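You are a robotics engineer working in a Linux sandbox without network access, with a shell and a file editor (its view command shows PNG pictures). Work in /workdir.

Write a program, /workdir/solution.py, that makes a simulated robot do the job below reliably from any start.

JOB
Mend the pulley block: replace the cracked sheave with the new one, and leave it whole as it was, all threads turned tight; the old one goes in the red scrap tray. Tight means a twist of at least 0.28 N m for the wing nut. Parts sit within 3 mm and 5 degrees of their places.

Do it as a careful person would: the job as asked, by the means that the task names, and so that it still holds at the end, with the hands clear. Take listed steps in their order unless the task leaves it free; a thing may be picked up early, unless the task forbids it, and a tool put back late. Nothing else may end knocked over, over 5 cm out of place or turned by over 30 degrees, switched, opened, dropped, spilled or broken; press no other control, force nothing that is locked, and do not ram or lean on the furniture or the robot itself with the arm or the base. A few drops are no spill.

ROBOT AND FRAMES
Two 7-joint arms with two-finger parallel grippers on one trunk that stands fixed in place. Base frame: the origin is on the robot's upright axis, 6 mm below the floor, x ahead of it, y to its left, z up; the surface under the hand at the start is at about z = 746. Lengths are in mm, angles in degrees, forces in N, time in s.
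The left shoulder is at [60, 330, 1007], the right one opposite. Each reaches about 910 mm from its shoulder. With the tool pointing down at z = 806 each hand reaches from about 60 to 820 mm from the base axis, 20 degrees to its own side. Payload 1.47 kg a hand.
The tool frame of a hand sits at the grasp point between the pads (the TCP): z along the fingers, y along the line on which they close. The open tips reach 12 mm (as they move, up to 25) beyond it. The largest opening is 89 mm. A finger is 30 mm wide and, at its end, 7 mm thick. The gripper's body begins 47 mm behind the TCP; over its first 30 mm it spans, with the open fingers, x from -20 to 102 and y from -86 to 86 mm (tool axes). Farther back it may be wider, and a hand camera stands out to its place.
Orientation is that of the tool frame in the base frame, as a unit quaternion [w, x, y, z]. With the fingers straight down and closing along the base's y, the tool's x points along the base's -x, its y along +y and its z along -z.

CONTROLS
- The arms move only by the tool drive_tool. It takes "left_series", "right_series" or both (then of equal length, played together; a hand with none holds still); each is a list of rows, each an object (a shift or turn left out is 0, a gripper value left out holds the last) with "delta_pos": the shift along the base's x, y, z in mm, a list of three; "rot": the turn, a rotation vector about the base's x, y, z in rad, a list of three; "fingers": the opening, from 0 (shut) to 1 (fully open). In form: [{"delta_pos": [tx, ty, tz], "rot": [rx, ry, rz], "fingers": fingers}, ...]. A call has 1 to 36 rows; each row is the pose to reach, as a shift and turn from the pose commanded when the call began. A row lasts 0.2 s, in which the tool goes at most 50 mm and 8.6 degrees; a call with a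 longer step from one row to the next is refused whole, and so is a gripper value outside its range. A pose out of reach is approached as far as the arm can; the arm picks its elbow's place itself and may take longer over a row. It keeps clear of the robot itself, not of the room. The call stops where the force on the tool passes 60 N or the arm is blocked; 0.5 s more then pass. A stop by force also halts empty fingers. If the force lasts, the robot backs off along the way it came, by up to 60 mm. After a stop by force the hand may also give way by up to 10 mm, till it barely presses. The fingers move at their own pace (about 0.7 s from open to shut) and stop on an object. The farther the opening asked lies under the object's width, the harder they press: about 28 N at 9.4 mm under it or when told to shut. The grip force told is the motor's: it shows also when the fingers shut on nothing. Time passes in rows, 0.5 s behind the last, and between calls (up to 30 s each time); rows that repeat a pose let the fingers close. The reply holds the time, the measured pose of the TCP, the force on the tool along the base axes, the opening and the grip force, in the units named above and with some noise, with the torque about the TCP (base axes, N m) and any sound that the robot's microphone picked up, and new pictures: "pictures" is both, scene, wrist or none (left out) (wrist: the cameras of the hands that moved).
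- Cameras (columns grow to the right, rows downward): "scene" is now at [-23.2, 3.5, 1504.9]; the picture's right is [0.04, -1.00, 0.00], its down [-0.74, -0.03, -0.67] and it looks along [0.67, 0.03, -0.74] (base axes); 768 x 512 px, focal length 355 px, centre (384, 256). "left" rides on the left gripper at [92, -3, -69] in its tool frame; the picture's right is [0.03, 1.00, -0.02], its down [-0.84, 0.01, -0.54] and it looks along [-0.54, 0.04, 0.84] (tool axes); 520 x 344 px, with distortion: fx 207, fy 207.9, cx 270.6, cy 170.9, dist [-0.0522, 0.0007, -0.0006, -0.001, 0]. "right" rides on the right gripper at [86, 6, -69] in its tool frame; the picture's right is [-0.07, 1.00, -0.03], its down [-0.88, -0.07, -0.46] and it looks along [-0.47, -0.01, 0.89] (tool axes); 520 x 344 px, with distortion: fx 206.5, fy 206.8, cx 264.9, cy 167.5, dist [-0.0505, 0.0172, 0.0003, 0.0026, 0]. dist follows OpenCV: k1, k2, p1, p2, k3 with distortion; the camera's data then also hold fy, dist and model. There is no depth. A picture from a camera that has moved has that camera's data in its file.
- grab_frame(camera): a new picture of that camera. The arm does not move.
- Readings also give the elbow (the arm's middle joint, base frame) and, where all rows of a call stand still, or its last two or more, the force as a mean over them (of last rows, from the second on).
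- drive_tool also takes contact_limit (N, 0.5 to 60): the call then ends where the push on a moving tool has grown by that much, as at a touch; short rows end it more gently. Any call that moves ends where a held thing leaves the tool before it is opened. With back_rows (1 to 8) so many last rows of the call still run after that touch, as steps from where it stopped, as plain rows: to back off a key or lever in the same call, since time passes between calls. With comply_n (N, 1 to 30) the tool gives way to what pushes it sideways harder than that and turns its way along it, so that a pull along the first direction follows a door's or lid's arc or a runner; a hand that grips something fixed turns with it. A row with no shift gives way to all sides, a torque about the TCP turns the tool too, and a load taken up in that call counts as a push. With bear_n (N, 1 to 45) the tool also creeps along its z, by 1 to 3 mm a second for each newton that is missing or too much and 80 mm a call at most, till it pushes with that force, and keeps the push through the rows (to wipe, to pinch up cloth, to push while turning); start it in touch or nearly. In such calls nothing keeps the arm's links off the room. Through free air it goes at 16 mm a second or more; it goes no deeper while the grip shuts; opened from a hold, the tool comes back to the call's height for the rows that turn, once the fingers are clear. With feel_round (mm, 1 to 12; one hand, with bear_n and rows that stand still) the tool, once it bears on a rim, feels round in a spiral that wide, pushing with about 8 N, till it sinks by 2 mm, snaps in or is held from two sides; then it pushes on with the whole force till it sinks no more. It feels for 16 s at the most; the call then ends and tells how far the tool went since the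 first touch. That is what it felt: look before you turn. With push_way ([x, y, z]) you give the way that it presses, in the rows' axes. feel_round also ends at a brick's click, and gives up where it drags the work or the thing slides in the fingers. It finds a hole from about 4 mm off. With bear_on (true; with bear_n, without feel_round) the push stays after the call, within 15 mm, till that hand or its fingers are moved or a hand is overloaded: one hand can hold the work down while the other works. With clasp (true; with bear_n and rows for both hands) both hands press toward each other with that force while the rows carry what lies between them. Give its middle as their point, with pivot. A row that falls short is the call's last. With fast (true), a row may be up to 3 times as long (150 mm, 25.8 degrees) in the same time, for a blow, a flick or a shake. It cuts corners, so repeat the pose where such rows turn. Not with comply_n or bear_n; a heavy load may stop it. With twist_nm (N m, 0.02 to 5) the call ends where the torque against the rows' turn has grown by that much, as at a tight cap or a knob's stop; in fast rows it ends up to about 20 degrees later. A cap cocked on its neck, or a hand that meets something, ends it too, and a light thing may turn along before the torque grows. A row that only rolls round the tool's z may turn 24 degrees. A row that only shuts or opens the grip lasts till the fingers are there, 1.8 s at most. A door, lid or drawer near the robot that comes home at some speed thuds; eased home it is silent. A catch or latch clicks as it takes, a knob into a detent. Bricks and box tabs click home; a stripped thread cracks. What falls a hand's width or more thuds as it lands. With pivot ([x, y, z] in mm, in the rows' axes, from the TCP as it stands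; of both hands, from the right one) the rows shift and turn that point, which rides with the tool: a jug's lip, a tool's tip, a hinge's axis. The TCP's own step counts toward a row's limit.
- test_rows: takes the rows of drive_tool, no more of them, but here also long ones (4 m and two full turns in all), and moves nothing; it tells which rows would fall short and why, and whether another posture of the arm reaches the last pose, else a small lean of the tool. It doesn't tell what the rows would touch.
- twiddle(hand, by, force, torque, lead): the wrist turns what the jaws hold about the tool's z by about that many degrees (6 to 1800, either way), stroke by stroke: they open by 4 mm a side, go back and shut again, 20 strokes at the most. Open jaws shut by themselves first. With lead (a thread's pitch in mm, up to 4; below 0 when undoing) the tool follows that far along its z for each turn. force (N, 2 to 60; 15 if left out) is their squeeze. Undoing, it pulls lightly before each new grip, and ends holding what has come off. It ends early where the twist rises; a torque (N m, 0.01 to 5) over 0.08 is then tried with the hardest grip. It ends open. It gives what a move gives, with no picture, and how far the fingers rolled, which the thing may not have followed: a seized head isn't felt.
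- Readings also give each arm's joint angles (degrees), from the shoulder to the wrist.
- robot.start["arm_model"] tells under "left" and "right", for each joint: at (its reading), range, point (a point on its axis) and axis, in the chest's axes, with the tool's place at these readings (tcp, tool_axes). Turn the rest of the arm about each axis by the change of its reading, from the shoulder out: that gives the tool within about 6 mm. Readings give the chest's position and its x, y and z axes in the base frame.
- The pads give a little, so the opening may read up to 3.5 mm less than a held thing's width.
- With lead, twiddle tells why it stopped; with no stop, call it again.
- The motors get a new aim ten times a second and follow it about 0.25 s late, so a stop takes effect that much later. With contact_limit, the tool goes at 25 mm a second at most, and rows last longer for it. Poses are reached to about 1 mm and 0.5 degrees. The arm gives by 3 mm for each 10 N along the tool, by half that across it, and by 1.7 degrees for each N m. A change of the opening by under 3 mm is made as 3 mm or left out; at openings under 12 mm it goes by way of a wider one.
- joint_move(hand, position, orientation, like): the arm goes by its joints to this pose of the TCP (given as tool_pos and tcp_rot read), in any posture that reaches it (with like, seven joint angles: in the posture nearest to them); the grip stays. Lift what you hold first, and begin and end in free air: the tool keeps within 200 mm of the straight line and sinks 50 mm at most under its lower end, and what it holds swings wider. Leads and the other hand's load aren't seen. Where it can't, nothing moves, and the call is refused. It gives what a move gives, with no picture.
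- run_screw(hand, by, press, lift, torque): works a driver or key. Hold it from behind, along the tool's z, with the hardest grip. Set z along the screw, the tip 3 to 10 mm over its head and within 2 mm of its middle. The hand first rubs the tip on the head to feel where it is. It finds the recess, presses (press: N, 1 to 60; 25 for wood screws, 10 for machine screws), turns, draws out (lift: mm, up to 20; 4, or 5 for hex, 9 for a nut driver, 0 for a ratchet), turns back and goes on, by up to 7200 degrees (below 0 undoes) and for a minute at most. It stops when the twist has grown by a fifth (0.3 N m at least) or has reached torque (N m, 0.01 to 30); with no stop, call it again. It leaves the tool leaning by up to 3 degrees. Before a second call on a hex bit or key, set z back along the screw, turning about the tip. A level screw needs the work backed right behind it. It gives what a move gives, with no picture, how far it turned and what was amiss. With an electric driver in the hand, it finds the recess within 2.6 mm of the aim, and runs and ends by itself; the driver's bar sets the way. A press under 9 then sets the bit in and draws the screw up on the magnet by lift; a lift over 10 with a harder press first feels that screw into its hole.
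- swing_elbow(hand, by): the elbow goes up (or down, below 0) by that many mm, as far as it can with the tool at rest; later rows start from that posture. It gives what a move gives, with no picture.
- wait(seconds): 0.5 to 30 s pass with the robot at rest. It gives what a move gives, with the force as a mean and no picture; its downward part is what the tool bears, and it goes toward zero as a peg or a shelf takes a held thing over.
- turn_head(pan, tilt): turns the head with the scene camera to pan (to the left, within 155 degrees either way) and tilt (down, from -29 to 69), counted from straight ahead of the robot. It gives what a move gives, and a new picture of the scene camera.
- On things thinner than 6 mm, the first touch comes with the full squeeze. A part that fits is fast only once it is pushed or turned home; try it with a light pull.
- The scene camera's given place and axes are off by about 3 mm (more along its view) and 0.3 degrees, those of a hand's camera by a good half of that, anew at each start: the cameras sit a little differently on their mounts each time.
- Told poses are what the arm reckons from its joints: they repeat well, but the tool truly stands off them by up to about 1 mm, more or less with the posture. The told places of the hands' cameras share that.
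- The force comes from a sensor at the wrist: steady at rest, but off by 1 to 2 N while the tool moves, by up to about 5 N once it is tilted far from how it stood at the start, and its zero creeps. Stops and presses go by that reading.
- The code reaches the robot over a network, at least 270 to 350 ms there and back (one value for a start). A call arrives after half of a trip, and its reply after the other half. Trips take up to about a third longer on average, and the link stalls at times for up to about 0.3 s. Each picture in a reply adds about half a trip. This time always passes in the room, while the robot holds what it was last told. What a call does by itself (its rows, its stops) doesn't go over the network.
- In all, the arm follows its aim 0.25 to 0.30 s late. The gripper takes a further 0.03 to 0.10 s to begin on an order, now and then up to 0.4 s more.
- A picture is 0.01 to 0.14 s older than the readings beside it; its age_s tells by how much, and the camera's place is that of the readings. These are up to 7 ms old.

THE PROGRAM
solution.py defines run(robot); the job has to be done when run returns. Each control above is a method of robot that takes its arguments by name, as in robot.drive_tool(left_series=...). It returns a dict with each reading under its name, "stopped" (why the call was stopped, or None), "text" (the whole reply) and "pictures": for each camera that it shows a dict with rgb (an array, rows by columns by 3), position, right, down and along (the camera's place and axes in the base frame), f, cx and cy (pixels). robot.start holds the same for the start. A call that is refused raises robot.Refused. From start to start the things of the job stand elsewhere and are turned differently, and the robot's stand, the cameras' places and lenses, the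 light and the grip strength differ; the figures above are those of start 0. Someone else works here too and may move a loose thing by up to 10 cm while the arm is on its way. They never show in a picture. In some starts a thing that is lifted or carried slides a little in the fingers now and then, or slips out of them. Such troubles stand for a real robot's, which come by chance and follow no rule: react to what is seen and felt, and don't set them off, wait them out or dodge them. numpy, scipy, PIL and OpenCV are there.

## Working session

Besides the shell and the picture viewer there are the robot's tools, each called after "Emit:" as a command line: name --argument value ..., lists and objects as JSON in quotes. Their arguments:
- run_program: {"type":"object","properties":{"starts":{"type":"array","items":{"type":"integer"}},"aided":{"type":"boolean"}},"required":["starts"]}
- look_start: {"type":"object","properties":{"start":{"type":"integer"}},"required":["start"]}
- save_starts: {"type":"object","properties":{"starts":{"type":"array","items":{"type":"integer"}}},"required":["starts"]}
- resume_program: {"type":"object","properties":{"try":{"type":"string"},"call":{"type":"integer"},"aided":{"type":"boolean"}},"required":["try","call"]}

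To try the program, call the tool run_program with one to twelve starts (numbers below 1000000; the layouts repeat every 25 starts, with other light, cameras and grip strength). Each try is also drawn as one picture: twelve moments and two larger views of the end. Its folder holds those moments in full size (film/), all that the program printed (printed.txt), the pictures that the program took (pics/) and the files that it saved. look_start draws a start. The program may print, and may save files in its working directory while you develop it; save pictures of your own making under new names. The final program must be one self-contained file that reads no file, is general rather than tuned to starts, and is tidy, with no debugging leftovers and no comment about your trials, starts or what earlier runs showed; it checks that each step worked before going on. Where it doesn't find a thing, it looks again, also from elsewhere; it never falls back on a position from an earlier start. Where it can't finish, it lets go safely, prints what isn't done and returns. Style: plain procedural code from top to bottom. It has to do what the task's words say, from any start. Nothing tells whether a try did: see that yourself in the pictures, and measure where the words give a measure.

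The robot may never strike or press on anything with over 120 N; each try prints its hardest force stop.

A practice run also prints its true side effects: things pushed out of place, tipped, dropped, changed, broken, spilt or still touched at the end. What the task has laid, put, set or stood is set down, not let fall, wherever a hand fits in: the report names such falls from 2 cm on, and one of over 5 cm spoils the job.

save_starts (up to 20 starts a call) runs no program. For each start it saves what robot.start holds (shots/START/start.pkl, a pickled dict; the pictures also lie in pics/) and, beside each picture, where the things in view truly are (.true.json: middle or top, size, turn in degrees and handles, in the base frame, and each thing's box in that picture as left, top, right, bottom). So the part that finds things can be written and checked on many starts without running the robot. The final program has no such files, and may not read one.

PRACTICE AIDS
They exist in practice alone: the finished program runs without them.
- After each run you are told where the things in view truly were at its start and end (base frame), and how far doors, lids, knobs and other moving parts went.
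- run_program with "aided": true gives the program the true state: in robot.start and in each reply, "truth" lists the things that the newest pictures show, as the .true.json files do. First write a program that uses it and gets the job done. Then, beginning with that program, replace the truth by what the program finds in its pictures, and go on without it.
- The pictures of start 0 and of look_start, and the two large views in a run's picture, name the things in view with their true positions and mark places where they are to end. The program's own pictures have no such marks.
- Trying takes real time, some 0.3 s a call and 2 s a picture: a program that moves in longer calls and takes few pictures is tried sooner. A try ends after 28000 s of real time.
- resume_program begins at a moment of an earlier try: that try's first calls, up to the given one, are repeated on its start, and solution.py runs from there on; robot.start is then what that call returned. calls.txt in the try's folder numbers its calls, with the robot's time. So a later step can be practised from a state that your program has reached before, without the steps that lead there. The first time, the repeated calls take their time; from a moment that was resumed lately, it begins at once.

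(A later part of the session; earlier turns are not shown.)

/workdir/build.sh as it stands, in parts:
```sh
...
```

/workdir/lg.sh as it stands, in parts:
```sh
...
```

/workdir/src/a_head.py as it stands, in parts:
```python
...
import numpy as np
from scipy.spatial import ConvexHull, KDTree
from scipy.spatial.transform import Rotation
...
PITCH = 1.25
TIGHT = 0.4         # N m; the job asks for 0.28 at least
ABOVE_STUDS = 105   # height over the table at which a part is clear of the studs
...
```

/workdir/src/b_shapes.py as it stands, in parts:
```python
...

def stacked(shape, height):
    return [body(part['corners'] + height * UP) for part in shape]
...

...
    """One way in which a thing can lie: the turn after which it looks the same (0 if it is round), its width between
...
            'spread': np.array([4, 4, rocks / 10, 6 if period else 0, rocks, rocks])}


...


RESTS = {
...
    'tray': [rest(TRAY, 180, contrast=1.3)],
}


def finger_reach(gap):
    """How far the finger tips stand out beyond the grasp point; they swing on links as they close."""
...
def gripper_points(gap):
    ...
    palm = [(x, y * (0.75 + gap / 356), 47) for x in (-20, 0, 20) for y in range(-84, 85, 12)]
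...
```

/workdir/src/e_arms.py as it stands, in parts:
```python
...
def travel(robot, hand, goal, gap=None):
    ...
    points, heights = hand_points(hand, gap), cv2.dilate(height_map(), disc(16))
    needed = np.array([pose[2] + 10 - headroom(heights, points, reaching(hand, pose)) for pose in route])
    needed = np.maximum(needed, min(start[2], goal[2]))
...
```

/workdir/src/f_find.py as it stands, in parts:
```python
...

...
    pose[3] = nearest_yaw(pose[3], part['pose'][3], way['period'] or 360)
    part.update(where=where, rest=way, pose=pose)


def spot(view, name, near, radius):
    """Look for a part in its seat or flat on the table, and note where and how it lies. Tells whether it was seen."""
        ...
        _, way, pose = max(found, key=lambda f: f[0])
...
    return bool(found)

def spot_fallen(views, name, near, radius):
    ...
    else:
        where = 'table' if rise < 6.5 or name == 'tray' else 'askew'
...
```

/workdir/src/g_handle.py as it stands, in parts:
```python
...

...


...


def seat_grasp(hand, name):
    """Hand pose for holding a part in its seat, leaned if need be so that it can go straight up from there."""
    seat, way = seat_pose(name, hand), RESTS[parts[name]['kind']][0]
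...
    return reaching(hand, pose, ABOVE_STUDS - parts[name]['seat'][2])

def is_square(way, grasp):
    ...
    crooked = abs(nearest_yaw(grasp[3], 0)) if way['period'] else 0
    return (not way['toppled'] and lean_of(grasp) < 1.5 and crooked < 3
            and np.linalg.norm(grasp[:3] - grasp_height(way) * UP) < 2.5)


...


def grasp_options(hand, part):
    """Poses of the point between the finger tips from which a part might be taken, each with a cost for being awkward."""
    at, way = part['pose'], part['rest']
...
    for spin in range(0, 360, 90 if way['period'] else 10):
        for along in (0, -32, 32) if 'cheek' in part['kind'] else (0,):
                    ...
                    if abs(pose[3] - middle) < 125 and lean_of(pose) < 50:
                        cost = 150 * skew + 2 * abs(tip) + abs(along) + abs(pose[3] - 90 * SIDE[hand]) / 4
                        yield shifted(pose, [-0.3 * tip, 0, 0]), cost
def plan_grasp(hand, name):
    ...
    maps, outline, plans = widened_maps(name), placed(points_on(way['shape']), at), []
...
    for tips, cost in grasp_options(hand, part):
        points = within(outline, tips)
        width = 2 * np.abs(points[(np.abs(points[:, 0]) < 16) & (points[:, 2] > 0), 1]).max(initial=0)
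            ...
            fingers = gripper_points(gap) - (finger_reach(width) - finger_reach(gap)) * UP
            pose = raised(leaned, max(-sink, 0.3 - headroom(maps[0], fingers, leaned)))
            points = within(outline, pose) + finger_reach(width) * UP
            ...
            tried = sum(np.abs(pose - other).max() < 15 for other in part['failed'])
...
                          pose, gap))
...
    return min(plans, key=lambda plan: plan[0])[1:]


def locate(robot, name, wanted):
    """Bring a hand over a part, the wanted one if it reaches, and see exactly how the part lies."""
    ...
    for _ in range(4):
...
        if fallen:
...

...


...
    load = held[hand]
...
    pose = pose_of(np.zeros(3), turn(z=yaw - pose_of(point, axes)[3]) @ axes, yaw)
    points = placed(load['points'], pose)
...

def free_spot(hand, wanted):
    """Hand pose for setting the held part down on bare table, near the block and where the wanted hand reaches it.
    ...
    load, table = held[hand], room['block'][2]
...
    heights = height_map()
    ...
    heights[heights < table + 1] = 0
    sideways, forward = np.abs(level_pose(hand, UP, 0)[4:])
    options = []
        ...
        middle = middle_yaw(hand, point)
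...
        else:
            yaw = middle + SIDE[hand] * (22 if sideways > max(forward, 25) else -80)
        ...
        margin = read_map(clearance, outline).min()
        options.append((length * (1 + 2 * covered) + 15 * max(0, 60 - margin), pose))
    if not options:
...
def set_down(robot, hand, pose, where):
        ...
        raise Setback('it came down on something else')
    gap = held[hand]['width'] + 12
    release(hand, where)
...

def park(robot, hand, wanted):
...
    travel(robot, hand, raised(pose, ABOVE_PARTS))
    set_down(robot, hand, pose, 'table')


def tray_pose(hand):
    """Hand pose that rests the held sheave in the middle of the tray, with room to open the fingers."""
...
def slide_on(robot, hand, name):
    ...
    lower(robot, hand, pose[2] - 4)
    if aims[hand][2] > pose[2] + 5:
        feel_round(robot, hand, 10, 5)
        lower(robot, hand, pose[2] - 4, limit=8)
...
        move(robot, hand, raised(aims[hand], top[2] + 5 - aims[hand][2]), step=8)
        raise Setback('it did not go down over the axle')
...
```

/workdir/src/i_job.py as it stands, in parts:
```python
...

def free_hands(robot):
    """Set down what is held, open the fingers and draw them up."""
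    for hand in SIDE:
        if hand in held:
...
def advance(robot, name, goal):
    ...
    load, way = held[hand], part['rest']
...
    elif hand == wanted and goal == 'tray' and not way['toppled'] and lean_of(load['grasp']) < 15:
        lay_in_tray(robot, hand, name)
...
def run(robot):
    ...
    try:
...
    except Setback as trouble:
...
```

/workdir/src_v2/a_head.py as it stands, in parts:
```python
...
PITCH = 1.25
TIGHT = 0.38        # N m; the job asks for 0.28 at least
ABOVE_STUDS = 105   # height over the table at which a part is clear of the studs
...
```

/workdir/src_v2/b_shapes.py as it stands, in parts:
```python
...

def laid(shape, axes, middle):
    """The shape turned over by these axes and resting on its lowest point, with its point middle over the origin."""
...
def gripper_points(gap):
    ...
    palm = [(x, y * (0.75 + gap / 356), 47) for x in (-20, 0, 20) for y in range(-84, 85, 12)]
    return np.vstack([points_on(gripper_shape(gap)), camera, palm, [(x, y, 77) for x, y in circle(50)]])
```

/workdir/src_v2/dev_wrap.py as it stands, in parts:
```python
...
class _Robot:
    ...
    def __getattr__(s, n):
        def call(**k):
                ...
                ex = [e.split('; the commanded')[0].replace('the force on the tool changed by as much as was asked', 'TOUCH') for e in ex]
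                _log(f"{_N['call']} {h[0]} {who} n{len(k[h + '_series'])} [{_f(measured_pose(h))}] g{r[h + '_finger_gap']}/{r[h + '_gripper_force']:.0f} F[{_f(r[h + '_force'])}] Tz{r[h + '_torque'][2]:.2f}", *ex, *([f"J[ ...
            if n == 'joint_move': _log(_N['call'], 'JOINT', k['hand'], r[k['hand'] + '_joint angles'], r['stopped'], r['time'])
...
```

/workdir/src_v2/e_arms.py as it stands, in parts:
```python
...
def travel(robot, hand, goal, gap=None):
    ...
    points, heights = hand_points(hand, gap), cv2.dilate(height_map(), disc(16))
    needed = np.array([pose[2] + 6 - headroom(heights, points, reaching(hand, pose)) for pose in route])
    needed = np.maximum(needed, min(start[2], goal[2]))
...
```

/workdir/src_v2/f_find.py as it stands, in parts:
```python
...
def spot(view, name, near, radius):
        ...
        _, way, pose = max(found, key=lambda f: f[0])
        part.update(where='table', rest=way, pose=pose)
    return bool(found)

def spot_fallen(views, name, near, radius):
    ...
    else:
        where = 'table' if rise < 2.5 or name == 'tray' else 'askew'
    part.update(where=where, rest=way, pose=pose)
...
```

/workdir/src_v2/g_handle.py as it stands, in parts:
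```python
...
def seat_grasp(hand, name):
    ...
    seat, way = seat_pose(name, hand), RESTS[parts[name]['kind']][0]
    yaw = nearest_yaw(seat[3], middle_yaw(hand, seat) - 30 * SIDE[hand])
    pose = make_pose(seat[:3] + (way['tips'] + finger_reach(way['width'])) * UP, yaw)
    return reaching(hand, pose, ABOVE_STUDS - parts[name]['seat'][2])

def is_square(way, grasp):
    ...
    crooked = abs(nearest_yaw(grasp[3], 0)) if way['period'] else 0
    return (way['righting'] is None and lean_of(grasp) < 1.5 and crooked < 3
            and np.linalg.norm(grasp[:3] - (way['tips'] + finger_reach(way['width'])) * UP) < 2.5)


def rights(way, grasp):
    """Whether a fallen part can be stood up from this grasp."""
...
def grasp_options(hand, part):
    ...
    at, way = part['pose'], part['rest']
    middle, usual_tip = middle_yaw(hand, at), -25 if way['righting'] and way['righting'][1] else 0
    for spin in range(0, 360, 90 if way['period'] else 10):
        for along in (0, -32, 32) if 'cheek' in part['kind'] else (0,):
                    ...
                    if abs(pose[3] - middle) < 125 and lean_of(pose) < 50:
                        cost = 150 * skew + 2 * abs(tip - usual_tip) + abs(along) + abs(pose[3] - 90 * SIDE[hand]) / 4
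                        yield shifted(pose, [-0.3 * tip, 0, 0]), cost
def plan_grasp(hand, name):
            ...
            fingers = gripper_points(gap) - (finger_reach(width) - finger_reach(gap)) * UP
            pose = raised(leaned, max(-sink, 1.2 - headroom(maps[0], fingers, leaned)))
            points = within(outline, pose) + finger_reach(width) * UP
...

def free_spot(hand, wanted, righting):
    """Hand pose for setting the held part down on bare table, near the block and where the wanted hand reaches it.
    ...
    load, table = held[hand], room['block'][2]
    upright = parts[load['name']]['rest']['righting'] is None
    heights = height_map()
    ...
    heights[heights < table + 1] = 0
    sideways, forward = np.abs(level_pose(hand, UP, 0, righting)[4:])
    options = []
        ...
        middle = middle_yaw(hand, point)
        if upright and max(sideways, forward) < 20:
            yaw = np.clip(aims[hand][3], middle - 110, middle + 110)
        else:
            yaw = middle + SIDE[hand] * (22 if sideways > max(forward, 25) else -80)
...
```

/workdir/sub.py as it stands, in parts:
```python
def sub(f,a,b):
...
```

```bash
cd /workdir && [ -d src_v2 ] || cp -r src src_v2; cat > /tmp/e1.py <<'EOF'
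import sys; sys.path.insert(0,'/workdir')
from sub import sub, between
between('b_shapes.py','def laid(','def stacked(','')
between('b_shapes.py','def rest(','def finger_reach(','''def rest(shape, period, width=0, tips=0, rocks=0, contrast=0.35):
    """One way in which a thing can lie: the turn after which it looks the same (0 if it is round), its width between
    the fingers, the height for their tips, how far it may rock, and how much warmer in colour it is than the table."""
    return {'shape': shape, 'period': period, 'width': width, 'tips': tips, 'contrast': contrast, 'toppled': None,
            'spread': np.array([4, 4, rocks / 10, 6 if period else 0, rocks, rocks])}


def toppled(shape, axes, middle, *how):
    """The rest of a shape that is turned over by these axes, with the point at the height middle over the origin."""
    foot = -middle * axes[:, 2]
    foot[2] = -np.min(corners_of(shape) @ axes[2])
    return dict(rest([body(part['corners'] @ axes.T + foot) for part in shape], *how), toppled=(foot, axes))


RESTS = {
    'nut': [rest(NUT, 180, 4, 14.5), toppled(NUT, turn(y=90) @ turn(z=90), 17, 360, 42, 0, 10)],
    'sheave': [rest(SHEAVE, 0, 51, 2.5), toppled(SHEAVE, turn(y=90), 8, 180, 51, 14)],
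    'top cheek': [rest(TOP_CHEEK, 180, 58, 3), toppled(TOP_CHEEK, turn(x=90), 7, 180, 14, 40)],
    'middle cheek': [rest(MIDDLE_CHEEK, 180, 58, 2.5), toppled(MIDDLE_CHEEK, turn(x=90), 5, 360, 10, 40),
                     toppled(MIDDLE_CHEEK, turn(x=180), 0, 180, 58, 14)],
    'tray': [rest(TRAY, 180, contrast=1.3)],
}


''')
sub('b_shapes.py','''    return np.vstack([points_on(gripper_shape(gap)), camera, palm, [(x, y, 77) for x, y in circle(50)]])''',
'''    wrist = [(x, y, z) for radius, z in ((50, 77), (60, 120), (90, 160), (125, 200), (125, 260)) for x, y in circle(radius)]
    return np.vstack([points_on(gripper_shape(gap)), camera, palm, wrist])''')
sub('e_arms.py','pose[2] + 6 - headroom','pose[2] + 10 - headroom')

# finding: keep the yaw continuous, wider 'table' class
sub('f_find.py','''        part.update(where='table', rest=way, pose=pose)
    return bool(found)''','''        note_place(part, 'table', way, pose)
    return bool(found)''')
sub('f_find.py','''    part.update(where=where, rest=way, pose=pose)
    return True''','''    note_place(part, where, way, pose)
    return True''')
sub('f_find.py','''def spot(view, name''','''def note_place(part, where, way, pose):
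    """Note how a part was seen to lie; of the yaws that look alike, keep the one nearest to its last."""
    pose[3] = nearest_yaw(pose[3], part['pose'][3], way['period'] or 360)
    part.update(where=where, rest=way, pose=pose)


def spot(view, name''')
sub('f_find.py',"rise < 2.5 or name","rise < 6.5 or name")

# handling
sub('g_handle.py',"return (way['righting'] is None and lean_of(grasp) < 1.5","return (not way['toppled'] and lean_of(grasp) < 1.5")
between('g_handle.py','def rights(','def grasp_options(','''def can_pass(way, grasp):
    """Whether a grasp on a toppled part leaves its upper side free for the other hand."""
    return bool(way['toppled']) and abs(nearest_yaw(grasp[3], 0, way['period'])) < 25 and lean_of(grasp) < 40


''')
sub('g_handle.py',"    middle, usual_tip = middle_yaw(hand, at), -25 if way['righting'] and way['righting'][1] else 0\n","    middle = middle_yaw(hand, at)\n")
sub('g_handle.py',"2 * abs(tip - usual_tip)","2 * abs(tip)")
sub('g_handle.py',"max(-sink, 1.2 - headroom","max(-sink, 0.3 - headroom")
between('g_handle.py',"            plans.append((cost + crowding","def locate(",'''            end_for_end = 'cheek' in name and abs(nearest_yaw(grasp[3] - usual_yaw, 0, 360)) > 90
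            plans.append((cost + crowding(maps, fingers, pose) + 15 * max(0, 6 - bite) ** 2 + 3 * lean_of(leaned - nominal)
                          + 150 * tried + 100 * end_for_end - 3 * slack - 120 * is_square(way, grasp) - 220 * can_pass(way, grasp),
                          pose, gap))
    if not plans:
        raise Setback('there is no way to take it')
    return min(plans, key=lambda plan: plan[0])[1:]


''')
sub('g_handle.py',"    for tips, cost in grasp_options(hand, part):\n","    usual_yaw = seat_yaw(hand, room['block']) - room['block'][3]\n    for tips, cost in grasp_options(hand, part):\n")
sub('g_handle.py','''def seat_grasp(hand, name):''','''def seat_yaw(hand, seat):
    return nearest_yaw(seat[3], middle_yaw(hand, seat) - 30 * SIDE[hand])


def seat_grasp(hand, name):''')
sub('g_handle.py','''    yaw = nearest_yaw(seat[3], middle_yaw(hand, seat) - 30 * SIDE[hand])
    pose = make_pose(seat[:3] + (way['tips'] + finger_reach(way['width'])) * UP, yaw)
''','''    pose = make_pose(seat[:3] + grasp_height(way) * UP, seat_yaw(hand, seat))
''')
sub('g_handle.py',"(way['tips'] + finger_reach(way['width'])) * UP) < 2.5)","grasp_height(way) * UP) < 2.5)")
sub('g_handle.py','def seat_yaw(','''def grasp_height(way):
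    return way['tips'] + finger_reach(way['width'])


def seat_yaw(''')
sub('g_handle.py',"fallen = part['where'] in ('lost', 'askew')","fallen = part['where'] in ('lost', 'askew') or (part['where'] == 'tray' and part['failed'])")
between('g_handle.py','def level_pose(',"    pose = pose_of(np.zeros(3)",'''def hand_over(robot, giver):
    """Stand a toppled part up: hold it out to the other hand, which takes it from its upper side."""
    taker, load = OTHER[giver], held[giver]
    part = parts[load['name']]
    way, (foot, axes) = RESTS[part['kind']][0], part['rest']['toppled']
    alike = turn(z=nearest_yaw(0, load['grasp'][3], part['rest']['period']))
    foot, axes = within(alike @ foot, load['grasp']), axes_of(load['grasp']).T @ alike @ axes
    x, y, z = axes[:, 2]
    place, heading = np.array([480, 0, room['block'][2] + 220]), 105 * SIDE[taker]
    yaw = heading - (math.degrees(math.atan2(y, x)) if z > -0.75 else 180)
    lean = -turn(z=heading)[:2, 1] * math.degrees(math.acos(max(z, -1))) / 2
    giving = make_pose(place, nearest_yaw(yaw, middle_yaw(giver, place), 360), lean)
    at = pose_of(placed(foot, giving), axes_of(giving) @ axes)
    gap, middle = way['width'] + 26, middle_yaw(taker, place)
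    in_the_way, options = KDTree(placed(gripper_points(load['width']), giving)), []
    for spin in range(0, 360, way['period'] or 10):
        for along in (0, -42, 42) if 'cheek' in part['kind'] else (0,):
            pose = pose_of(placed([along, 0, grasp_height(way)], at), axes_of(at) @ turn(z=spin), middle)
            clearance = in_the_way.query(placed(gripper_points(gap), pose))[0].min()
            options.append((abs(pose[3] - middle) + abs(along) - 25 * min(clearance, 10), pose))
    taking = min(options, key=lambda option: option[0])[1]
    travel(robot, giver, giving)
    travel(robot, taker, shifted(taking, 60 * UP), gap)
    if not move(robot, taker, taking, step=5, contact_limit=6):
        set_gap(robot, taker, 0)
    if gaps[taker] == 0 and 2.5 < readings[taker + '_finger_gap'] < gap - 4:
        del held[giver]
        part.update(rest=way, pose=at)
        hold(taker, load['name'], 0)
        held[taker]['width'] = way['width']
    empty = taker if giver in held else giver
    set_gap(robot, empty, min(OPEN, readings[empty + '_finger_gap'] + 16))
    move(robot, empty, shifted(aims[empty], 80 * UP), step=15)
    go_home(robot, empty)
    if empty == taker:
        raise Setback('the other hand did not get hold of it')


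def level_pose(hand, point, yaw):
    """Hand pose with this yaw that rests the held part level on a point."""
    load = held[hand]
    axes = axes_of(load['grasp'])
''')
sub('a_head.py','import ConvexHull','import ConvexHull, KDTree')
sub('g_handle.py','def free_spot(hand, wanted, righting):','def free_spot(hand, wanted):')
sub('g_handle.py',"upright = parts[load['name']]['rest']['righting'] is None","upright = not parts[load['name']]['rest']['toppled']")
sub('g_handle.py',"level_pose(hand, UP, 0, righting)","level_pose(hand, UP, 0)")
sub('g_handle.py','''        if upright and max(sideways, forward) < 20:
            yaw = np.clip(aims[hand][3], middle - 110, middle + 110)
''','''        if max(sideways, forward) < 20:
            yaw = np.clip(aims[hand][3] if upright else middle + load['grasp'][3], middle - 110, middle + 110)
''')
sub('g_handle.py',"level_pose(hand, point, yaw, righting)","level_pose(hand, point, yaw)")
sub('g_handle.py',"(60 if upright else 110) - margin","60 - margin")
between('g_handle.py','def park(','def tray_pose(','''def park(robot, hand, wanted):
    pose = free_spot(hand, wanted)
    travel(robot, hand, raised(pose, ABOVE_PARTS))
    set_down(robot, hand, pose, 'table')


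''')
sub('g_handle.py',"gap = max(held[hand]['width'] + 12, 50 * (lean_of(pose) > 35))","gap = held[hand]['width'] + 12")
sub('g_handle.py','''    if aims[hand][2] > pose[2] + 2.5:
        feel_round''','''    if aims[hand][2] > pose[2] + 5:
        feel_round''')
sub('g_handle.py','''    if aims[hand][2] > pose[2] + 5:
        move(robot, hand, raised(aims[hand], top''','''    if aims[hand][2] > pose[2] + 6:
        move(robot, hand, raised(aims[hand], top''')
sub('i_job.py','''    if hand == wanted and goal == 'tray' and way['righting'] is None and''','''    if can_pass(way, load['grasp']):
        hand_over(robot, hand)
        park(robot, OTHER[hand], wanted)
    elif hand == wanted and goal == 'tray' and not way['toppled'] and''')
between('i_job.py','''    try:
        free_hands(robot)
        for hand''',None,'''    try:
        persist(robot, 'drawing the hands clear', withdraw, tries=5)
    except Setback as trouble:
        print(f'The hands are not clear; {trouble}.')
''')
sub('i_job.py','''step=15)
    return True
''','''step=15)


def withdraw(robot):
    free_hands(robot)
    for hand in SIDE:
        go_home(robot, hand)
    return True
''')
sub('a_head.py','TIGHT = 0.38 ','TIGHT = 0.4  ')
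EOF
python3 /tmp/e1.py && grep -n "righting\|rights" src/[a-z]_*.py; ./build.sh
```

```text
1400 final.py
```

```bash
cd /workdir && cat > src/dev_fall.py <<'EOF'


# ---- development: lay parts down toppled to practise the hand-over
_T = {'done': set()}
_park = park
def park(robot, hand, wanted):
    name = held[hand]['name']; part = parts[name]; kind = part['kind']
    if name in _T['done'] or name in ('lower sheave', 'new sheave'): return _park(robot, hand, wanted)
    _T['done'].add(name); rng = np.random.default_rng(int(abs(room['block'][0]) * 1e4) + len(_T['done']))
    _log('TOPPLE', name)
    if kind == 'nut':
        pose = free_spot(hand, wanted); pose[0] -= 40
        pose[4:] = [-SIDE[hand] * rng.uniform(60, 70), 0]; pose[2] = room['block'][2] + 75
        travel(robot, hand, pose); release(hand, 'lost'); set_gap(robot, hand, 70); return
    ways = RESTS[kind]; k = 1 if kind != 'middle cheek' else int(rng.choice([1, 2, 2]))
    foot, axes = ways[k]['toppled']
    part['rest'] = dict(ways[0], toppled=(-axes.T @ foot, axes.T), period=180)
    if kind == 'sheave': held[hand]['grasp'][3] = 89 * SIDE[hand]
    RESTS[kind] = [ways[k]]
    try: hand_over(robot, hand)
    except Setback: part['rest'] = ways[0]; raise
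    finally: RESTS[kind] = ways
    _park(robot, OTHER[hand], wanted); part.update(where='lost', rest=ways[0])
EOF
sed -i "s/_joint angles'\]\[:3\], 0)/_joint angles'][:7 if 'hand_over' in who else 3], 0)/" src/dev_wrap.py; ./build.sh src/dev_fall.py
```

```text
1400 final.py
```

Emit:
run_program --starts '[0,5,7,11]' --aided true

```text
start 0: the program ran to its end; ended at 1614 s after 557 calls; force stops 0; side effects: none; picture: runs/015_start0/film.png
truly, at the start (base frame, mm): new sheave middle [571.0, -285.0, 754.0], turned 85.0 degrees; middle cheek middle [664.0, 27.0, 804.0], turned -87.0 degrees; sheave middle [664.0, 27.0, 808.0], turned -87.0 degrees; top cheek middle [664.0, 27.0, 825.0], turned -87.0 degrees; wing nut middle [661.0, 84.0, 844.0], turned -87.0 degrees; wing nut middle [666.0, -30.0, 844.0], turned -87.0 degrees; cracked sheave middle [664.0, 27.0, 780.0], turned -87.0 degrees; red scrap tray inside top [667.0, 396.0, 749.0], turned -97.0 degrees
truly, at the end (base frame, mm): new sheave middle [664.0, 26.0, 780.0], turned 88.0 degrees; middle cheek middle [663.0, 26.0, 804.0], turned -88.0 degrees; sheave middle [664.0, 27.0, 808.0], turned 180.0 degrees; top cheek middle [664.0, 27.0, 825.0], turned -88.0 degrees; wing nut middle [662.0, 84.0, 844.0], turned 18.0 degrees; wing nut middle [665.0, -30.0, 844.0], turned 106.0 degrees; cracked sheave middle [668.0, 397.0, 758.0], turned -16.0 degrees; red scrap tray inside top [667.0, 396.0, 749.0], turned -97.0 degrees; red scrap tray middle [667.0, 396.0, 761.0], turned -97.0 degrees
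[107] tail-end nut to the table: it slipped out of the fingers
[188] middle cheek to the table: the other hand did not get hold of it
[189] middle cheek to the table: it slipped out of the fingers
[200] middle cheek to the table: the fingers did not close on it
[288] upper sheave to the block: the other hand did not get hold of it
[305] upper sheave to the block: the other hand did not get hold of it
[322] upper sheave to the block: the other hand did not get hold of it
[339] upper sheave to the block: the other hand did not get hold of it
[356] upper sheave to the block: the other hand did not get hold of it
[370] upper sheave to the block: it slipped out of the fingers
[556] The block is mended, its nuts are tight at 0.50 and 0.58 N m, and the cracked sheave is in the scrap tray.

start 5: the program ran to its end; ended at 1305 s after 447 calls; force stops 0; side effects: none; picture: runs/015_start5/film.png
truly, at the start (base frame, mm): new sheave middle [702.0, -243.0, 752.0], turned -94.0 degrees; middle cheek middle [696.0, 89.0, 802.0], turned -83.0 degrees; sheave middle [696.0, 89.0, 806.0], turned -83.0 degrees; top cheek middle [696.0, 89.0, 823.0], turned -83.0 degrees; wing nut middle [688.0, 145.0, 842.0], turned -83.0 degrees; wing nut middle [703.0, 32.0, 842.0], turned -83.0 degrees; cracked sheave middle [696.0, 89.0, 778.0], turned -83.0 degrees; red scrap tray inside top [696.0, 395.0, 748.0], turned -95.0 degrees; hook cheek middle [691.0, 127.0, 799.0], turned -83.0 degrees
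truly, at the end (base frame, mm): new sheave middle [696.0, 89.0, 778.0], turned -87.0 degrees; middle cheek middle [695.0, 89.0, 802.0], turned -84.0 degrees; sheave middle [696.0, 89.0, 806.0], turned -8.0 degrees; top cheek middle [696.0, 89.0, 823.0], turned -84.0 degrees; wing nut middle [689.0, 146.0, 842.0], turned 26.0 degrees; wing nut middle [702.0, 33.0, 842.0], turned -169.0 degrees; cracked sheave middle [698.0, 403.0, 756.0], turned -15.0 degrees; red scrap tray inside top [696.0, 395.0, 748.0], turned -95.0 degrees; red scrap tray middle [696.0, 395.0, 759.0], turned -95.0 degrees
[446] The block is mended, its nuts are tight at 0.42 and 0.56 N m, and the cracked sheave is in the scrap tray.

start 7: the program ran to its end; ended at 1697 s after 597 calls; force stops 0; side effects: none; picture: runs/015_start7/film.png
truly, at the start (base frame, mm): new sheave middle [652.0, -328.0, 755.0], turned -177.0 degrees; middle cheek middle [679.0, -115.0, 805.0], turned -88.0 degrees; sheave middle [679.0, -115.0, 809.0], turned -88.0 degrees; top cheek middle [679.0, -115.0, 826.0], turned -88.0 degrees; wing nut middle [676.0, -58.0, 845.0], turned -88.0 degrees; wing nut middle [681.0, -172.0, 845.0], turned -88.0 degrees; cracked sheave middle [679.0, -115.0, 781.0], turned -88.0 degrees; red scrap tray inside top [722.0, 228.0, 750.0], turned -98.0 degrees; hook cheek middle [677.0, -77.0, 802.0], turned -88.0 degrees
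truly, at the end (base frame, mm): new sheave middle [678.0, -115.0, 781.0], turned -176.0 degrees; middle cheek middle [679.0, -116.0, 805.0], turned -88.0 degrees; sheave middle [678.0, -115.0, 809.0], turned 17.0 degrees; top cheek middle [678.0, -114.0, 826.0], turned 92.0 degrees; wing nut middle [676.0, -58.0, 845.0], turned 106.0 degrees; wing nut middle [680.0, -172.0, 845.0], turned -87.0 degrees; cracked sheave middle [723.0, 230.0, 759.0], turned -9.0 degrees; red scrap tray inside top [722.0, 228.0, 750.0], turned -98.0 degrees; red scrap tray middle [722.0, 228.0, 762.0], turned -98.0 degrees
[292] upper sheave to the block: the other hand did not get hold of it
[309] upper sheave to the block: the other hand did not get hold of it
[326] upper sheave to the block: the other hand did not get hold of it
[343] upper sheave to the block: the other hand did not get hold of it
[360] upper sheave to the block: the other hand did not get hold of it
[377] upper sheave to the block: the other hand did not get hold of it
[394] upper sheave to the block: the other hand did not get hold of it
[411] upper sheave to the block: the other hand did not get hold of it
[596] The block is mended, its nuts are tight at 0.52 and 0.59 N m, and the cracked sheave is in the scrap tray.

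start 11: the program ran to its end; ended at 1406 s after 484 calls; force stops 0; side effects: none; picture: runs/015_start11/film.png
truly, at the start (base frame, mm): new sheave middle [584.0, 12.0, 746.0], turned -72.0 degrees; middle cheek middle [703.0, 128.0, 796.0], turned -82.0 degrees; sheave middle [703.0, 128.0, 800.0], turned -82.0 degrees; top cheek middle [703.0, 128.0, 817.0], turned -82.0 degrees; wing nut middle [695.0, 185.0, 836.0], turned -82.0 degrees; wing nut middle [711.0, 72.0, 836.0], turned -82.0 degrees; cracked sheave middle [703.0, 128.0, 772.0], turned -82.0 degrees; red scrap tray inside top [791.0, 438.0, 742.0], turned -96.0 degrees
truly, at the end (base frame, mm): new sheave middle [703.0, 127.0, 772.0], turned -65.0 degrees; middle cheek middle [704.0, 127.0, 796.0], turned -83.0 degrees; sheave middle [703.0, 127.0, 800.0], turned -31.0 degrees; top cheek middle [704.0, 128.0, 817.0], turned -83.0 degrees; wing nut middle [696.0, 184.0, 836.0], turned -167.0 degrees; wing nut middle [711.0, 71.0, 836.0], turned -164.0 degrees; cracked sheave middle [805.0, 449.0, 750.0], turned -13.0 degrees; red scrap tray inside top [791.0, 439.0, 742.0], turned -96.0 degrees; red scrap tray middle [791.0, 439.0, 753.0], turned -96.0 degrees
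[242] middle cheek to the block: it slipped out of the fingers
[277] upper sheave to the block: the other hand did not get hold of it
[289] upper sheave to the block: it slipped out of the fingers
[360] tail-end nut to the block: it slipped out of the fingers
[483] The block is mended, its nuts are tight at 0.57 and 0.45 N m, and the cracked sheave is in the scrap tray.
```

```bash
cd /workdir && f(){ ./lg.sh $1 $2 $3 215 | sed -E 's/ Tz-?[0-9.]+//; s/stopped in row/row/'; }; f 015_start0 104 108; echo; f 015_start0 179 190; echo; f 015_start0 273 288; echo; f 015_start11 232 243; echo; f 015_start11 354 361
```

```text
104 r move<unscrew n8 [665.2 -29.5 878.9 -41.4 -0.1 -0.1] g4.0/26 F[-0.2 0.5 0.1]
105 r weigh<on_thread<unscrew n4 [665.5 -29.5 881.5 -41.6 -0.1 -0.1] g4.0/26 F[-0.3 0.4 -0.6]
106 r weigh<on_thread<unscrew n4 [665.5 -29.2 886.1 -41.6 -0.1 -0.1] g4.0/26 F[-0.2 0.4 -0.4]
TOPPLE tail-end nut
107 r travel<park n14 [577.0 23.1 830.6 -41.5 31.6 -0.1] g0.0/22 F[0.3 0.8 0.3] row 7 (right hand): the held thing left the tool J[34 32 -7]
PRINT tail-end nut to the table: it slipped out of the fingers
108 r move<set_gap<free_hands n1 [577.5 22.9 830.4 -41.5 31.6 0.2] g53.1/0 F[0.1 0.5 -0.2]

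179 l move<pick_up n13 [662.9 26.6 813.2 92.9 -0.3 0.2] g75.6/0 F[0.0 -0.1 -0.2]
180 l move<set_gap<pick_up n1 [662.8 26.6 813.2 92.9 -0.3 0.2] g58.0/28 F[-0.4 -0.1 0.1]
181 l weigh<lift<pick_up n4 [662.4 26.7 821.2 92.9 -0.3 0.2] g58.0/27 F[0.1 -0.1 -1.4]
182 l weigh<lift<pick_up n10 [662.9 26.6 874.0 92.9 -0.3 0.2] g58.0/28 F[0.0 -0.1 -1.2]
TOPPLE middle cheek
183 l travel<hand_over<park n14 [478.8 -0.0 965.8 165.7 -43.7 11.4] g58.0/28 F[0.0 -0.2 -1.0] J[-0 9 24 116 50 59 -19]
184 r travel<hand_over<park n26 [416.7 -67.1 1020.6 -195.0 42.9 -11.5] g35.9/0 F[0.0 0.5 0.3] J[23 -24 2 144 55 42 4]
185 r move<hand_over<park n12 [427.0 -31.3 984.6 -194.8 43.4 -11.7] g35.9/0 F[0.1 0.1 0.1] row 12 (right hand): TOUCH
186 r move<set_gap<hand_over n1 [426.8 -31.5 983.5 -194.8 43.4 -11.7] g52.1/0 F[0.3 0.1 0.3]
187 r move<hand_over<park n6 [411.9 -86.0 1040.5 -194.9 43.3 -11.7] g52.1/0 F[0.1 0.5 0.2]
188 r travel<go_home<hand_over n26 [569.4 -540.5 1019.5 -90.2 -0.2 -0.4] g88.8/0 F[-0.3 0.3 0.3] J[1 16 -28 91 7 75 -117]
PRINT middle cheek to the table: the other hand did not get hold of it
189 l travel<park<park n20 [530.5 67.7 872.5 165.3 -33.0 8.7] g4.8/0 F[-0.1 -0.2 0.0] heard: thud row 5 (left hand): the held thing left the tool J[0 20 19]
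PRINT middle cheek to the table: it slipped out of the fingers
190 l move<set_gap<free_hands n1 [530.4 67.7 872.4 165.3 -33.0 8.5] g52.7/0 F[0.0 -0.2 0.0]

273 l move<slide_on n4 [662.3 26.0 873.7 92.8 0.1 0.1] g72.5/0 F[-0.2 0.1 -0.6]
274 l travel<locate n2 [662.5 26.9 874.7 92.8 0.1 0.1] g88.8/0 F[-0.2 0.1 -0.4] J[16 49 20]
275 PIC left look<locate
   SEAT middle cheek -0.7 -0.3 -0.2 0.0 0.0 0.0 0.62
   SPOT middle cheek True block 0 [662.7 26.5 789.3 -87.4 0.0 0.0] 0.5s ('middle cheek', [663.0, 26.0], 790.0, -87.0, 0)
== BRING upper sheave block
276 l travel<locate n11 [518.5 -98.3 831.6 48.1 0.1 -0.2] g88.8/0 F[-0.3 0.1 -0.5] J[21 42 30]
277 PIC left look<locate
   SPOT upper sheave True table 1 [519.4 -97.4 745.5 -131.5 0.0 0.0] 0.5s ('sheave', [519.0, -98.0], 744.0, 138.0, 90)
278 l travel<pick_up n2 [518.8 -98.1 831.7 48.2 0.1 -0.2] g73.9/0 F[0.0 0.1 -0.5] J[21 42 30]
279 l move<pick_up n10 [519.3 -98.3 781.5 48.2 0.1 -0.2] g73.9/0 F[-0.3 -0.2 -0.1]
280 l move<set_gap<pick_up n1 [519.4 -98.2 781.7 48.2 0.1 -0.2] g50.8/28 F[-0.2 0.0 -0.3]
281 l weigh<lift<pick_up n4 [519.1 -97.8 789.9 48.2 0.1 -0.2] g50.8/28 F[-0.1 0.2 -0.6]
282 l weigh<lift<pick_up n7 [519.5 -97.9 816.4 48.2 0.1 -0.2] g50.8/28 F[-0.1 0.1 -0.6]
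283 l travel<hand_over n30 [479.9 -0.8 966.0 254.9 -43.6 11.8] g50.4/26 F[-0.2 -0.1 -0.1] J[4 9 20 116 50 60 70]
284 r travel<hand_over n26 [463.4 -59.4 1012.4 -115.2 43.2 -11.3] g76.9/0 F[0.1 -0.1 0.2] J[31 -14 -7 136 54 41 -78]
285 r move<hand_over n12 [473.6 -22.0 974.3 -114.9 43.6 -11.0] g76.9/0 F[0.2 0.0 0.2] row 12 (right hand): TOUCH (hand on the other arm)
286 r move<set_gap<hand_over n1 [473.5 -22.1 974.4 -114.8 43.4 -11.6] g88.8/0 F[0.3 0.3 0.3]
287 r move<hand_over n6 [459.7 -77.2 1030.0 -114.9 43.4 -11.5] g88.8/0 F[0.3 0.4 0.2]
288 r travel<go_home<hand_over n25 [569.9 -540.3 1020.2 -89.8 -0.1 -0.4] g88.8/0 F[-0.4 0.5 0.0] J[2 16 -29 90 8 75 -118]
PRINT upper sheave to the block: the other hand did not get hold of it

232 r travel<park<park n13 [471.3 -59.8 796.3 -104.9 0.0 0.3] g57.9/28 F[0.2 0.0 0.1] J[40 19 -7]
233 r move<lower<set_down n17 [470.7 -59.5 761.7 -105.0 0.1 0.4] g57.9/28 F[-0.2 -0.1 0.7] row 15 (right hand): TOUCH
234 r move<set_gap<set_down n1 [470.7 -59.6 761.7 -105.0 0.1 0.4] g69.6/0 F[0.3 0.1 0.2]
235 r move<set_down<park n3 [470.8 -60.0 806.6 -104.9 0.0 0.3] g69.6/0 F[0.1 0.4 -0.1]
236 r travel<go_home<locate n28 [570.2 -540.2 1020.2 -90.2 -0.3 -0.2] g88.3/0 F[0.1 0.1 0.4] J[-1 16 -25]
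237 l travel<locate n36 [459.3 -100.2 811.3 75.0 -0.2 0.0] g88.8/0 F[-0.5 0.3 -0.5] J[29 35 22]
238 PIC left look<locate
   SPOT middle cheek True table 0 [460.8 -99.0 737.8 -104.6 0.0 0.0] 1.2s ('middle cheek', [460.0, -100.0], 738.0, -105.0, 0)
239 l travel<pick_up n2 [460.6 -98.7 811.5 75.2 -0.3 0.0] g80.0/0 F[-0.4 0.6 -0.5] J[29 34 22]
240 l move<pick_up n10 [460.9 -98.8 760.6 75.1 -0.2 0.0] g80.0/0 F[-0.6 -0.3 -0.4]
241 l move<set_gap<pick_up n1 [460.7 -99.1 761.6 75.2 -0.3 0.0] g57.9/28 F[-0.6 1.1 0.8]
242 l weigh<lift<pick_up n4 [461.4 -99.3 771.9 75.2 -0.1 -0.1] g0.0/23 F[-1.0 0.9 1.1] row 4 (left hand): the held thing left the tool
PRINT middle cheek to the block: it slipped out of the fingers
243 l move<set_gap<free_hands n1 [461.4 -99.8 771.9 75.2 -0.2 -0.1] g53.1/0 F[-0.3 0.4 -0.3]

354 PIC left look<locate
   SPOT tail-end nut True table 0 [506.1 127.1 737.8 197.6 0.0 0.0] 0.5s ('wing nut', [505.0, 127.0], 738.0, 18.0, 0)
355 l travel<pick_up n2 [505.8 126.7 826.7 17.6 0.2 0.1] g25.9/0 F[0.5 0.2 -0.4] J[-8 18 34]
356 l move<pick_up n10 [505.6 126.7 776.5 17.5 0.2 0.1] g25.9/0 F[0.1 0.2 -0.8]
357 l move<set_gap<pick_up n1 [505.5 126.8 776.6 17.6 0.2 0.1] g4.0/26 F[-0.1 0.1 -0.7]
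358 l weigh<lift<pick_up n4 [505.7 126.8 784.7 17.6 0.2 0.1] g4.0/26 F[-0.1 0.1 -1.0]
359 l weigh<lift<pick_up n7 [505.7 126.6 811.3 17.6 0.2 0.1] g4.0/26 F[-0.4 0.3 -1.0]
360 l travel<start_nut n29 [614.2 98.4 812.0 127.9 0.0 0.0] g0.0/23 F[-0.2 0.4 -0.5] row 15 (left hand): the held thing left the tool J[14 36 10]
PRINT tail-end nut to the block: it slipped out of the fingers
361 l move<set_gap<free_hands n1 [614.2 98.3 811.9 127.9 0.0 0.0] g52.5/0 F[-0.3 -0.1 -0.7]
```

```bash
cd /workdir && cat > ho.sh <<'EOF'
#!/bin/bash
for d in /workdir/runs/$1_start*; do echo "-- ${d##*/}"; awk '/^== BRING/{b=$3" "$4" "$5} /^TOPPLE/{t=1} /FALLEN.* [12] \[/{sub(/ *FALLEN /,"");sub(/\] [0-9.]+s.*, /,"] "); print "   "$0} / move<hand_over/ && / n1[0-9] / {printf "%s %s %s%s ", $1, b, (/hand_over<park/?"(fake)":""), (/TOUCH/?" TOUCH":""); getline; match($0,/\] g.*\]/); print substr($0,RSTART+2,RLENGTH-2)}' $d/log.txt | uniq -f1 | cut -c1-110; done
EOF
chmod +x ho.sh; ./ho.sh 015 | grep -v "fake) g"; f(){ ./lg.sh $1 $2 $3 215 | sed -E 's/ Tz-?[0-9.]+//; s/stopped in row/row/'; }; f 015_start11 286 289
```

```text
-- 015_start0
   top cheek True table 1 [519.7 139.2 745.1 -112.6 0.2 -0.1] 90)
   upper sheave True table 1 [519.9 -98.4 746.2 -131.6 -1.3 -0.6] 90)
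185 middle cheek table (fake) TOUCH g52.1/0 F[0.3 0.1 0.3]
285 upper sheave block  TOUCH g88.8/0 F[0.3 0.3 0.3]
302 upper sheave block  TOUCH g88.8/0 F[-0.1 0.4 -0.2]
319 upper sheave block  TOUCH g88.8/0 F[0.0 0.4 0.3]
336 upper sheave block  TOUCH g88.8/0 F[-0.2 0.5 -0.3]
353 upper sheave block  TOUCH g88.8/0 F[-0.1 0.4 -0.3]
403 top cheek block  g58.0/28 F[0.1 -0.1 0.5]
-- 015_start11
   top cheek True table 1 [459.8 261.6 737.9 -101.9 0.0 0.0] 90)
   upper sheave True table 1 [603.9 -104.9 738.9 -134.4 -11.6 -10.6] 90)
   middle cheek True table 2 [420.0 -78.7 738.6 -123.6 0.1 0.1] 180)
226 middle cheek block  g57.9/28 F[-0.1 0.0 -0.3]
273 upper sheave block  g76.8/28 F[-2.3 -0.4 1.0]
329 top cheek block  g57.9/28 F[-0.2 -0.2 1.2]
-- 015_start5
   top cheek True table 1 [518.9 242.5 744.4 -106.7 0.1 0.1] 90)
   upper sheave True table 1 [579.2 -58.7 744.1 -130.3 0.0 0.9] 90)
   middle cheek True table 2 [379.2 80.8 744.2 -105.9 0.5 1.2] 180)
239 middle cheek block  g58.0/28 F[-0.8 -4.5 -0.1]
272 upper sheave block  g50.4/28 F[-2.4 -3.5 0.5]
304 top cheek block  g58.0/28 F[-2.1 -3.0 0.8]
-- 015_start7
   top cheek True table 1 [519.7 59.2 747.0 57.8 0.1 -0.0] 90)
   upper sheave True table 1 [398.3 -121.3 748.2 105.8 -2.2 5.1] 90)
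   middle cheek True table 2 [379.5 119.9 746.5 124.5 -1.0 1.6] 180)
247 middle cheek block  g58.0/28 F[-0.1 -0.1 0.2]
289 upper sheave block  TOUCH g88.8/0 F[-0.3 -0.1 0.4]
306 upper sheave block  TOUCH g88.8/0 F[0.0 0.1 0.1]
323 upper sheave block  TOUCH g88.8/0 F[-0.2 -0.1 0.0]
340 upper sheave block  TOUCH g88.8/0 F[-0.1 -0.3 0.1]
357 upper sheave block  TOUCH g88.8/0 F[-0.3 -0.1 0.1]
374 upper sheave block  TOUCH g88.8/0 F[0.2 -0.3 0.2]
391 upper sheave block  TOUCH g88.8/0 F[-0.2 -0.3 0.1]
408 upper sheave block  TOUCH g88.8/0 F[-0.1 0.1 0.0]
425 upper sheave block  g50.0/28 F[-0.1 -0.5 0.1]
458 top cheek block  g58.0/28 F[-0.1 0.1 0.2]
286 l move<set_gap<pick_up n1 [579.6 0.1 774.0 55.4 0.2 -0.0] g49.9/28 F[-0.5 0.2 -0.5]
287 l weigh<lift<pick_up n4 [579.4 0.0 782.1 55.4 0.2 -0.0] g49.9/28 F[0.0 0.2 -1.0]
288 l weigh<lift<pick_up n7 [579.8 0.0 809.0 55.4 0.2 -0.0] g49.9/28 F[-0.3 0.4 -0.6]
289 l travel<hand_over n29 [543.4 0.1 808.8 127.0 -15.3 4.0] g0.0/18 F[-0.8 -0.1 -0.5] row 11 (left hand): the held thing left the tool J[1 35 32 105 -4 41 -22]
PRINT upper sheave to the block: it slipped out of the fingers
```

```bash
cd /workdir && cat > /tmp/e2.py <<'EOF'
import sys; sys.path.insert(0,'/workdir')
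from sub import sub, between
sub('b_shapes.py',"toppled(SHEAVE, turn(y=90), 8, 180, 51, 14)","toppled(SHEAVE, turn(x=90), 8, 180, 16, 28)")
sub('g_handle.py',"way['width'] + 26, middle_yaw","way['width'] + 20, middle_yaw")
open('/workdir/src/dev_fall.py','w').write('''

# ---- development: lay parts down toppled to practise the hand-over
_T = {'hook-end nut': 3, 'tail-end nut': 3, 'upper sheave': 2}
_park = park
def park(robot, hand, wanted):
    name = held[hand]['name']; part = parts[name]; kind = part['kind']
    if not _T.get(name) or part['rest']['toppled']: return _park(robot, hand, wanted)
    _T[name] -= 1; rng = np.random.default_rng(int(abs(room['block'][0]) * 1e4) + sum(_T.values()))
    _log('TOPPLE', name)
    ways = RESTS[kind]; k = 1 if kind != 'middle cheek' else int(rng.choice([1, 2, 2]))
    foot, axes = ways[k]['toppled']
    part['rest'] = dict(ways[0], toppled=(-axes.T @ foot, axes.T), period=180)
    if kind == 'sheave': held[hand]['grasp'][3] = 0
    RESTS[kind] = [dict(ways[k], period=180)]
    try: hand_over(robot, hand)
    except Setback: part['rest'] = ways[0]; raise
    finally: RESTS[kind] = ways
    hand = OTHER[hand]; part['rest'] = ways[k]
    if kind == 'nut':
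        pose = free_spot(hand, wanted); pose[2] += 14
        sign = np.sign((axes_of(held[hand]['grasp']).T @ axes)[0, 2])
        pose = pose_of(pose[:3], axes_of(pose) @ turn(y=sign * rng.choice([0, 25])), pose[3]); pose[3] += 0
        r = middle_yaw(hand, pose) + rng.uniform(-100, 100) - pose[3]
        pose = pose_of(pose[:3], turn(z=r) @ axes_of(pose), pose[3] + r)
        travel(robot, hand, pose); release(hand, 'lost'); set_gap(robot, hand, 70); move(robot, hand, raised(aims[hand], 50))
    else: _park(robot, hand, wanted)
    part.update(where='lost', rest=ways[0])
''')
EOF
python3 /tmp/e2.py && ./build.sh src/dev_fall.py
```

```text
1400 final.py
```

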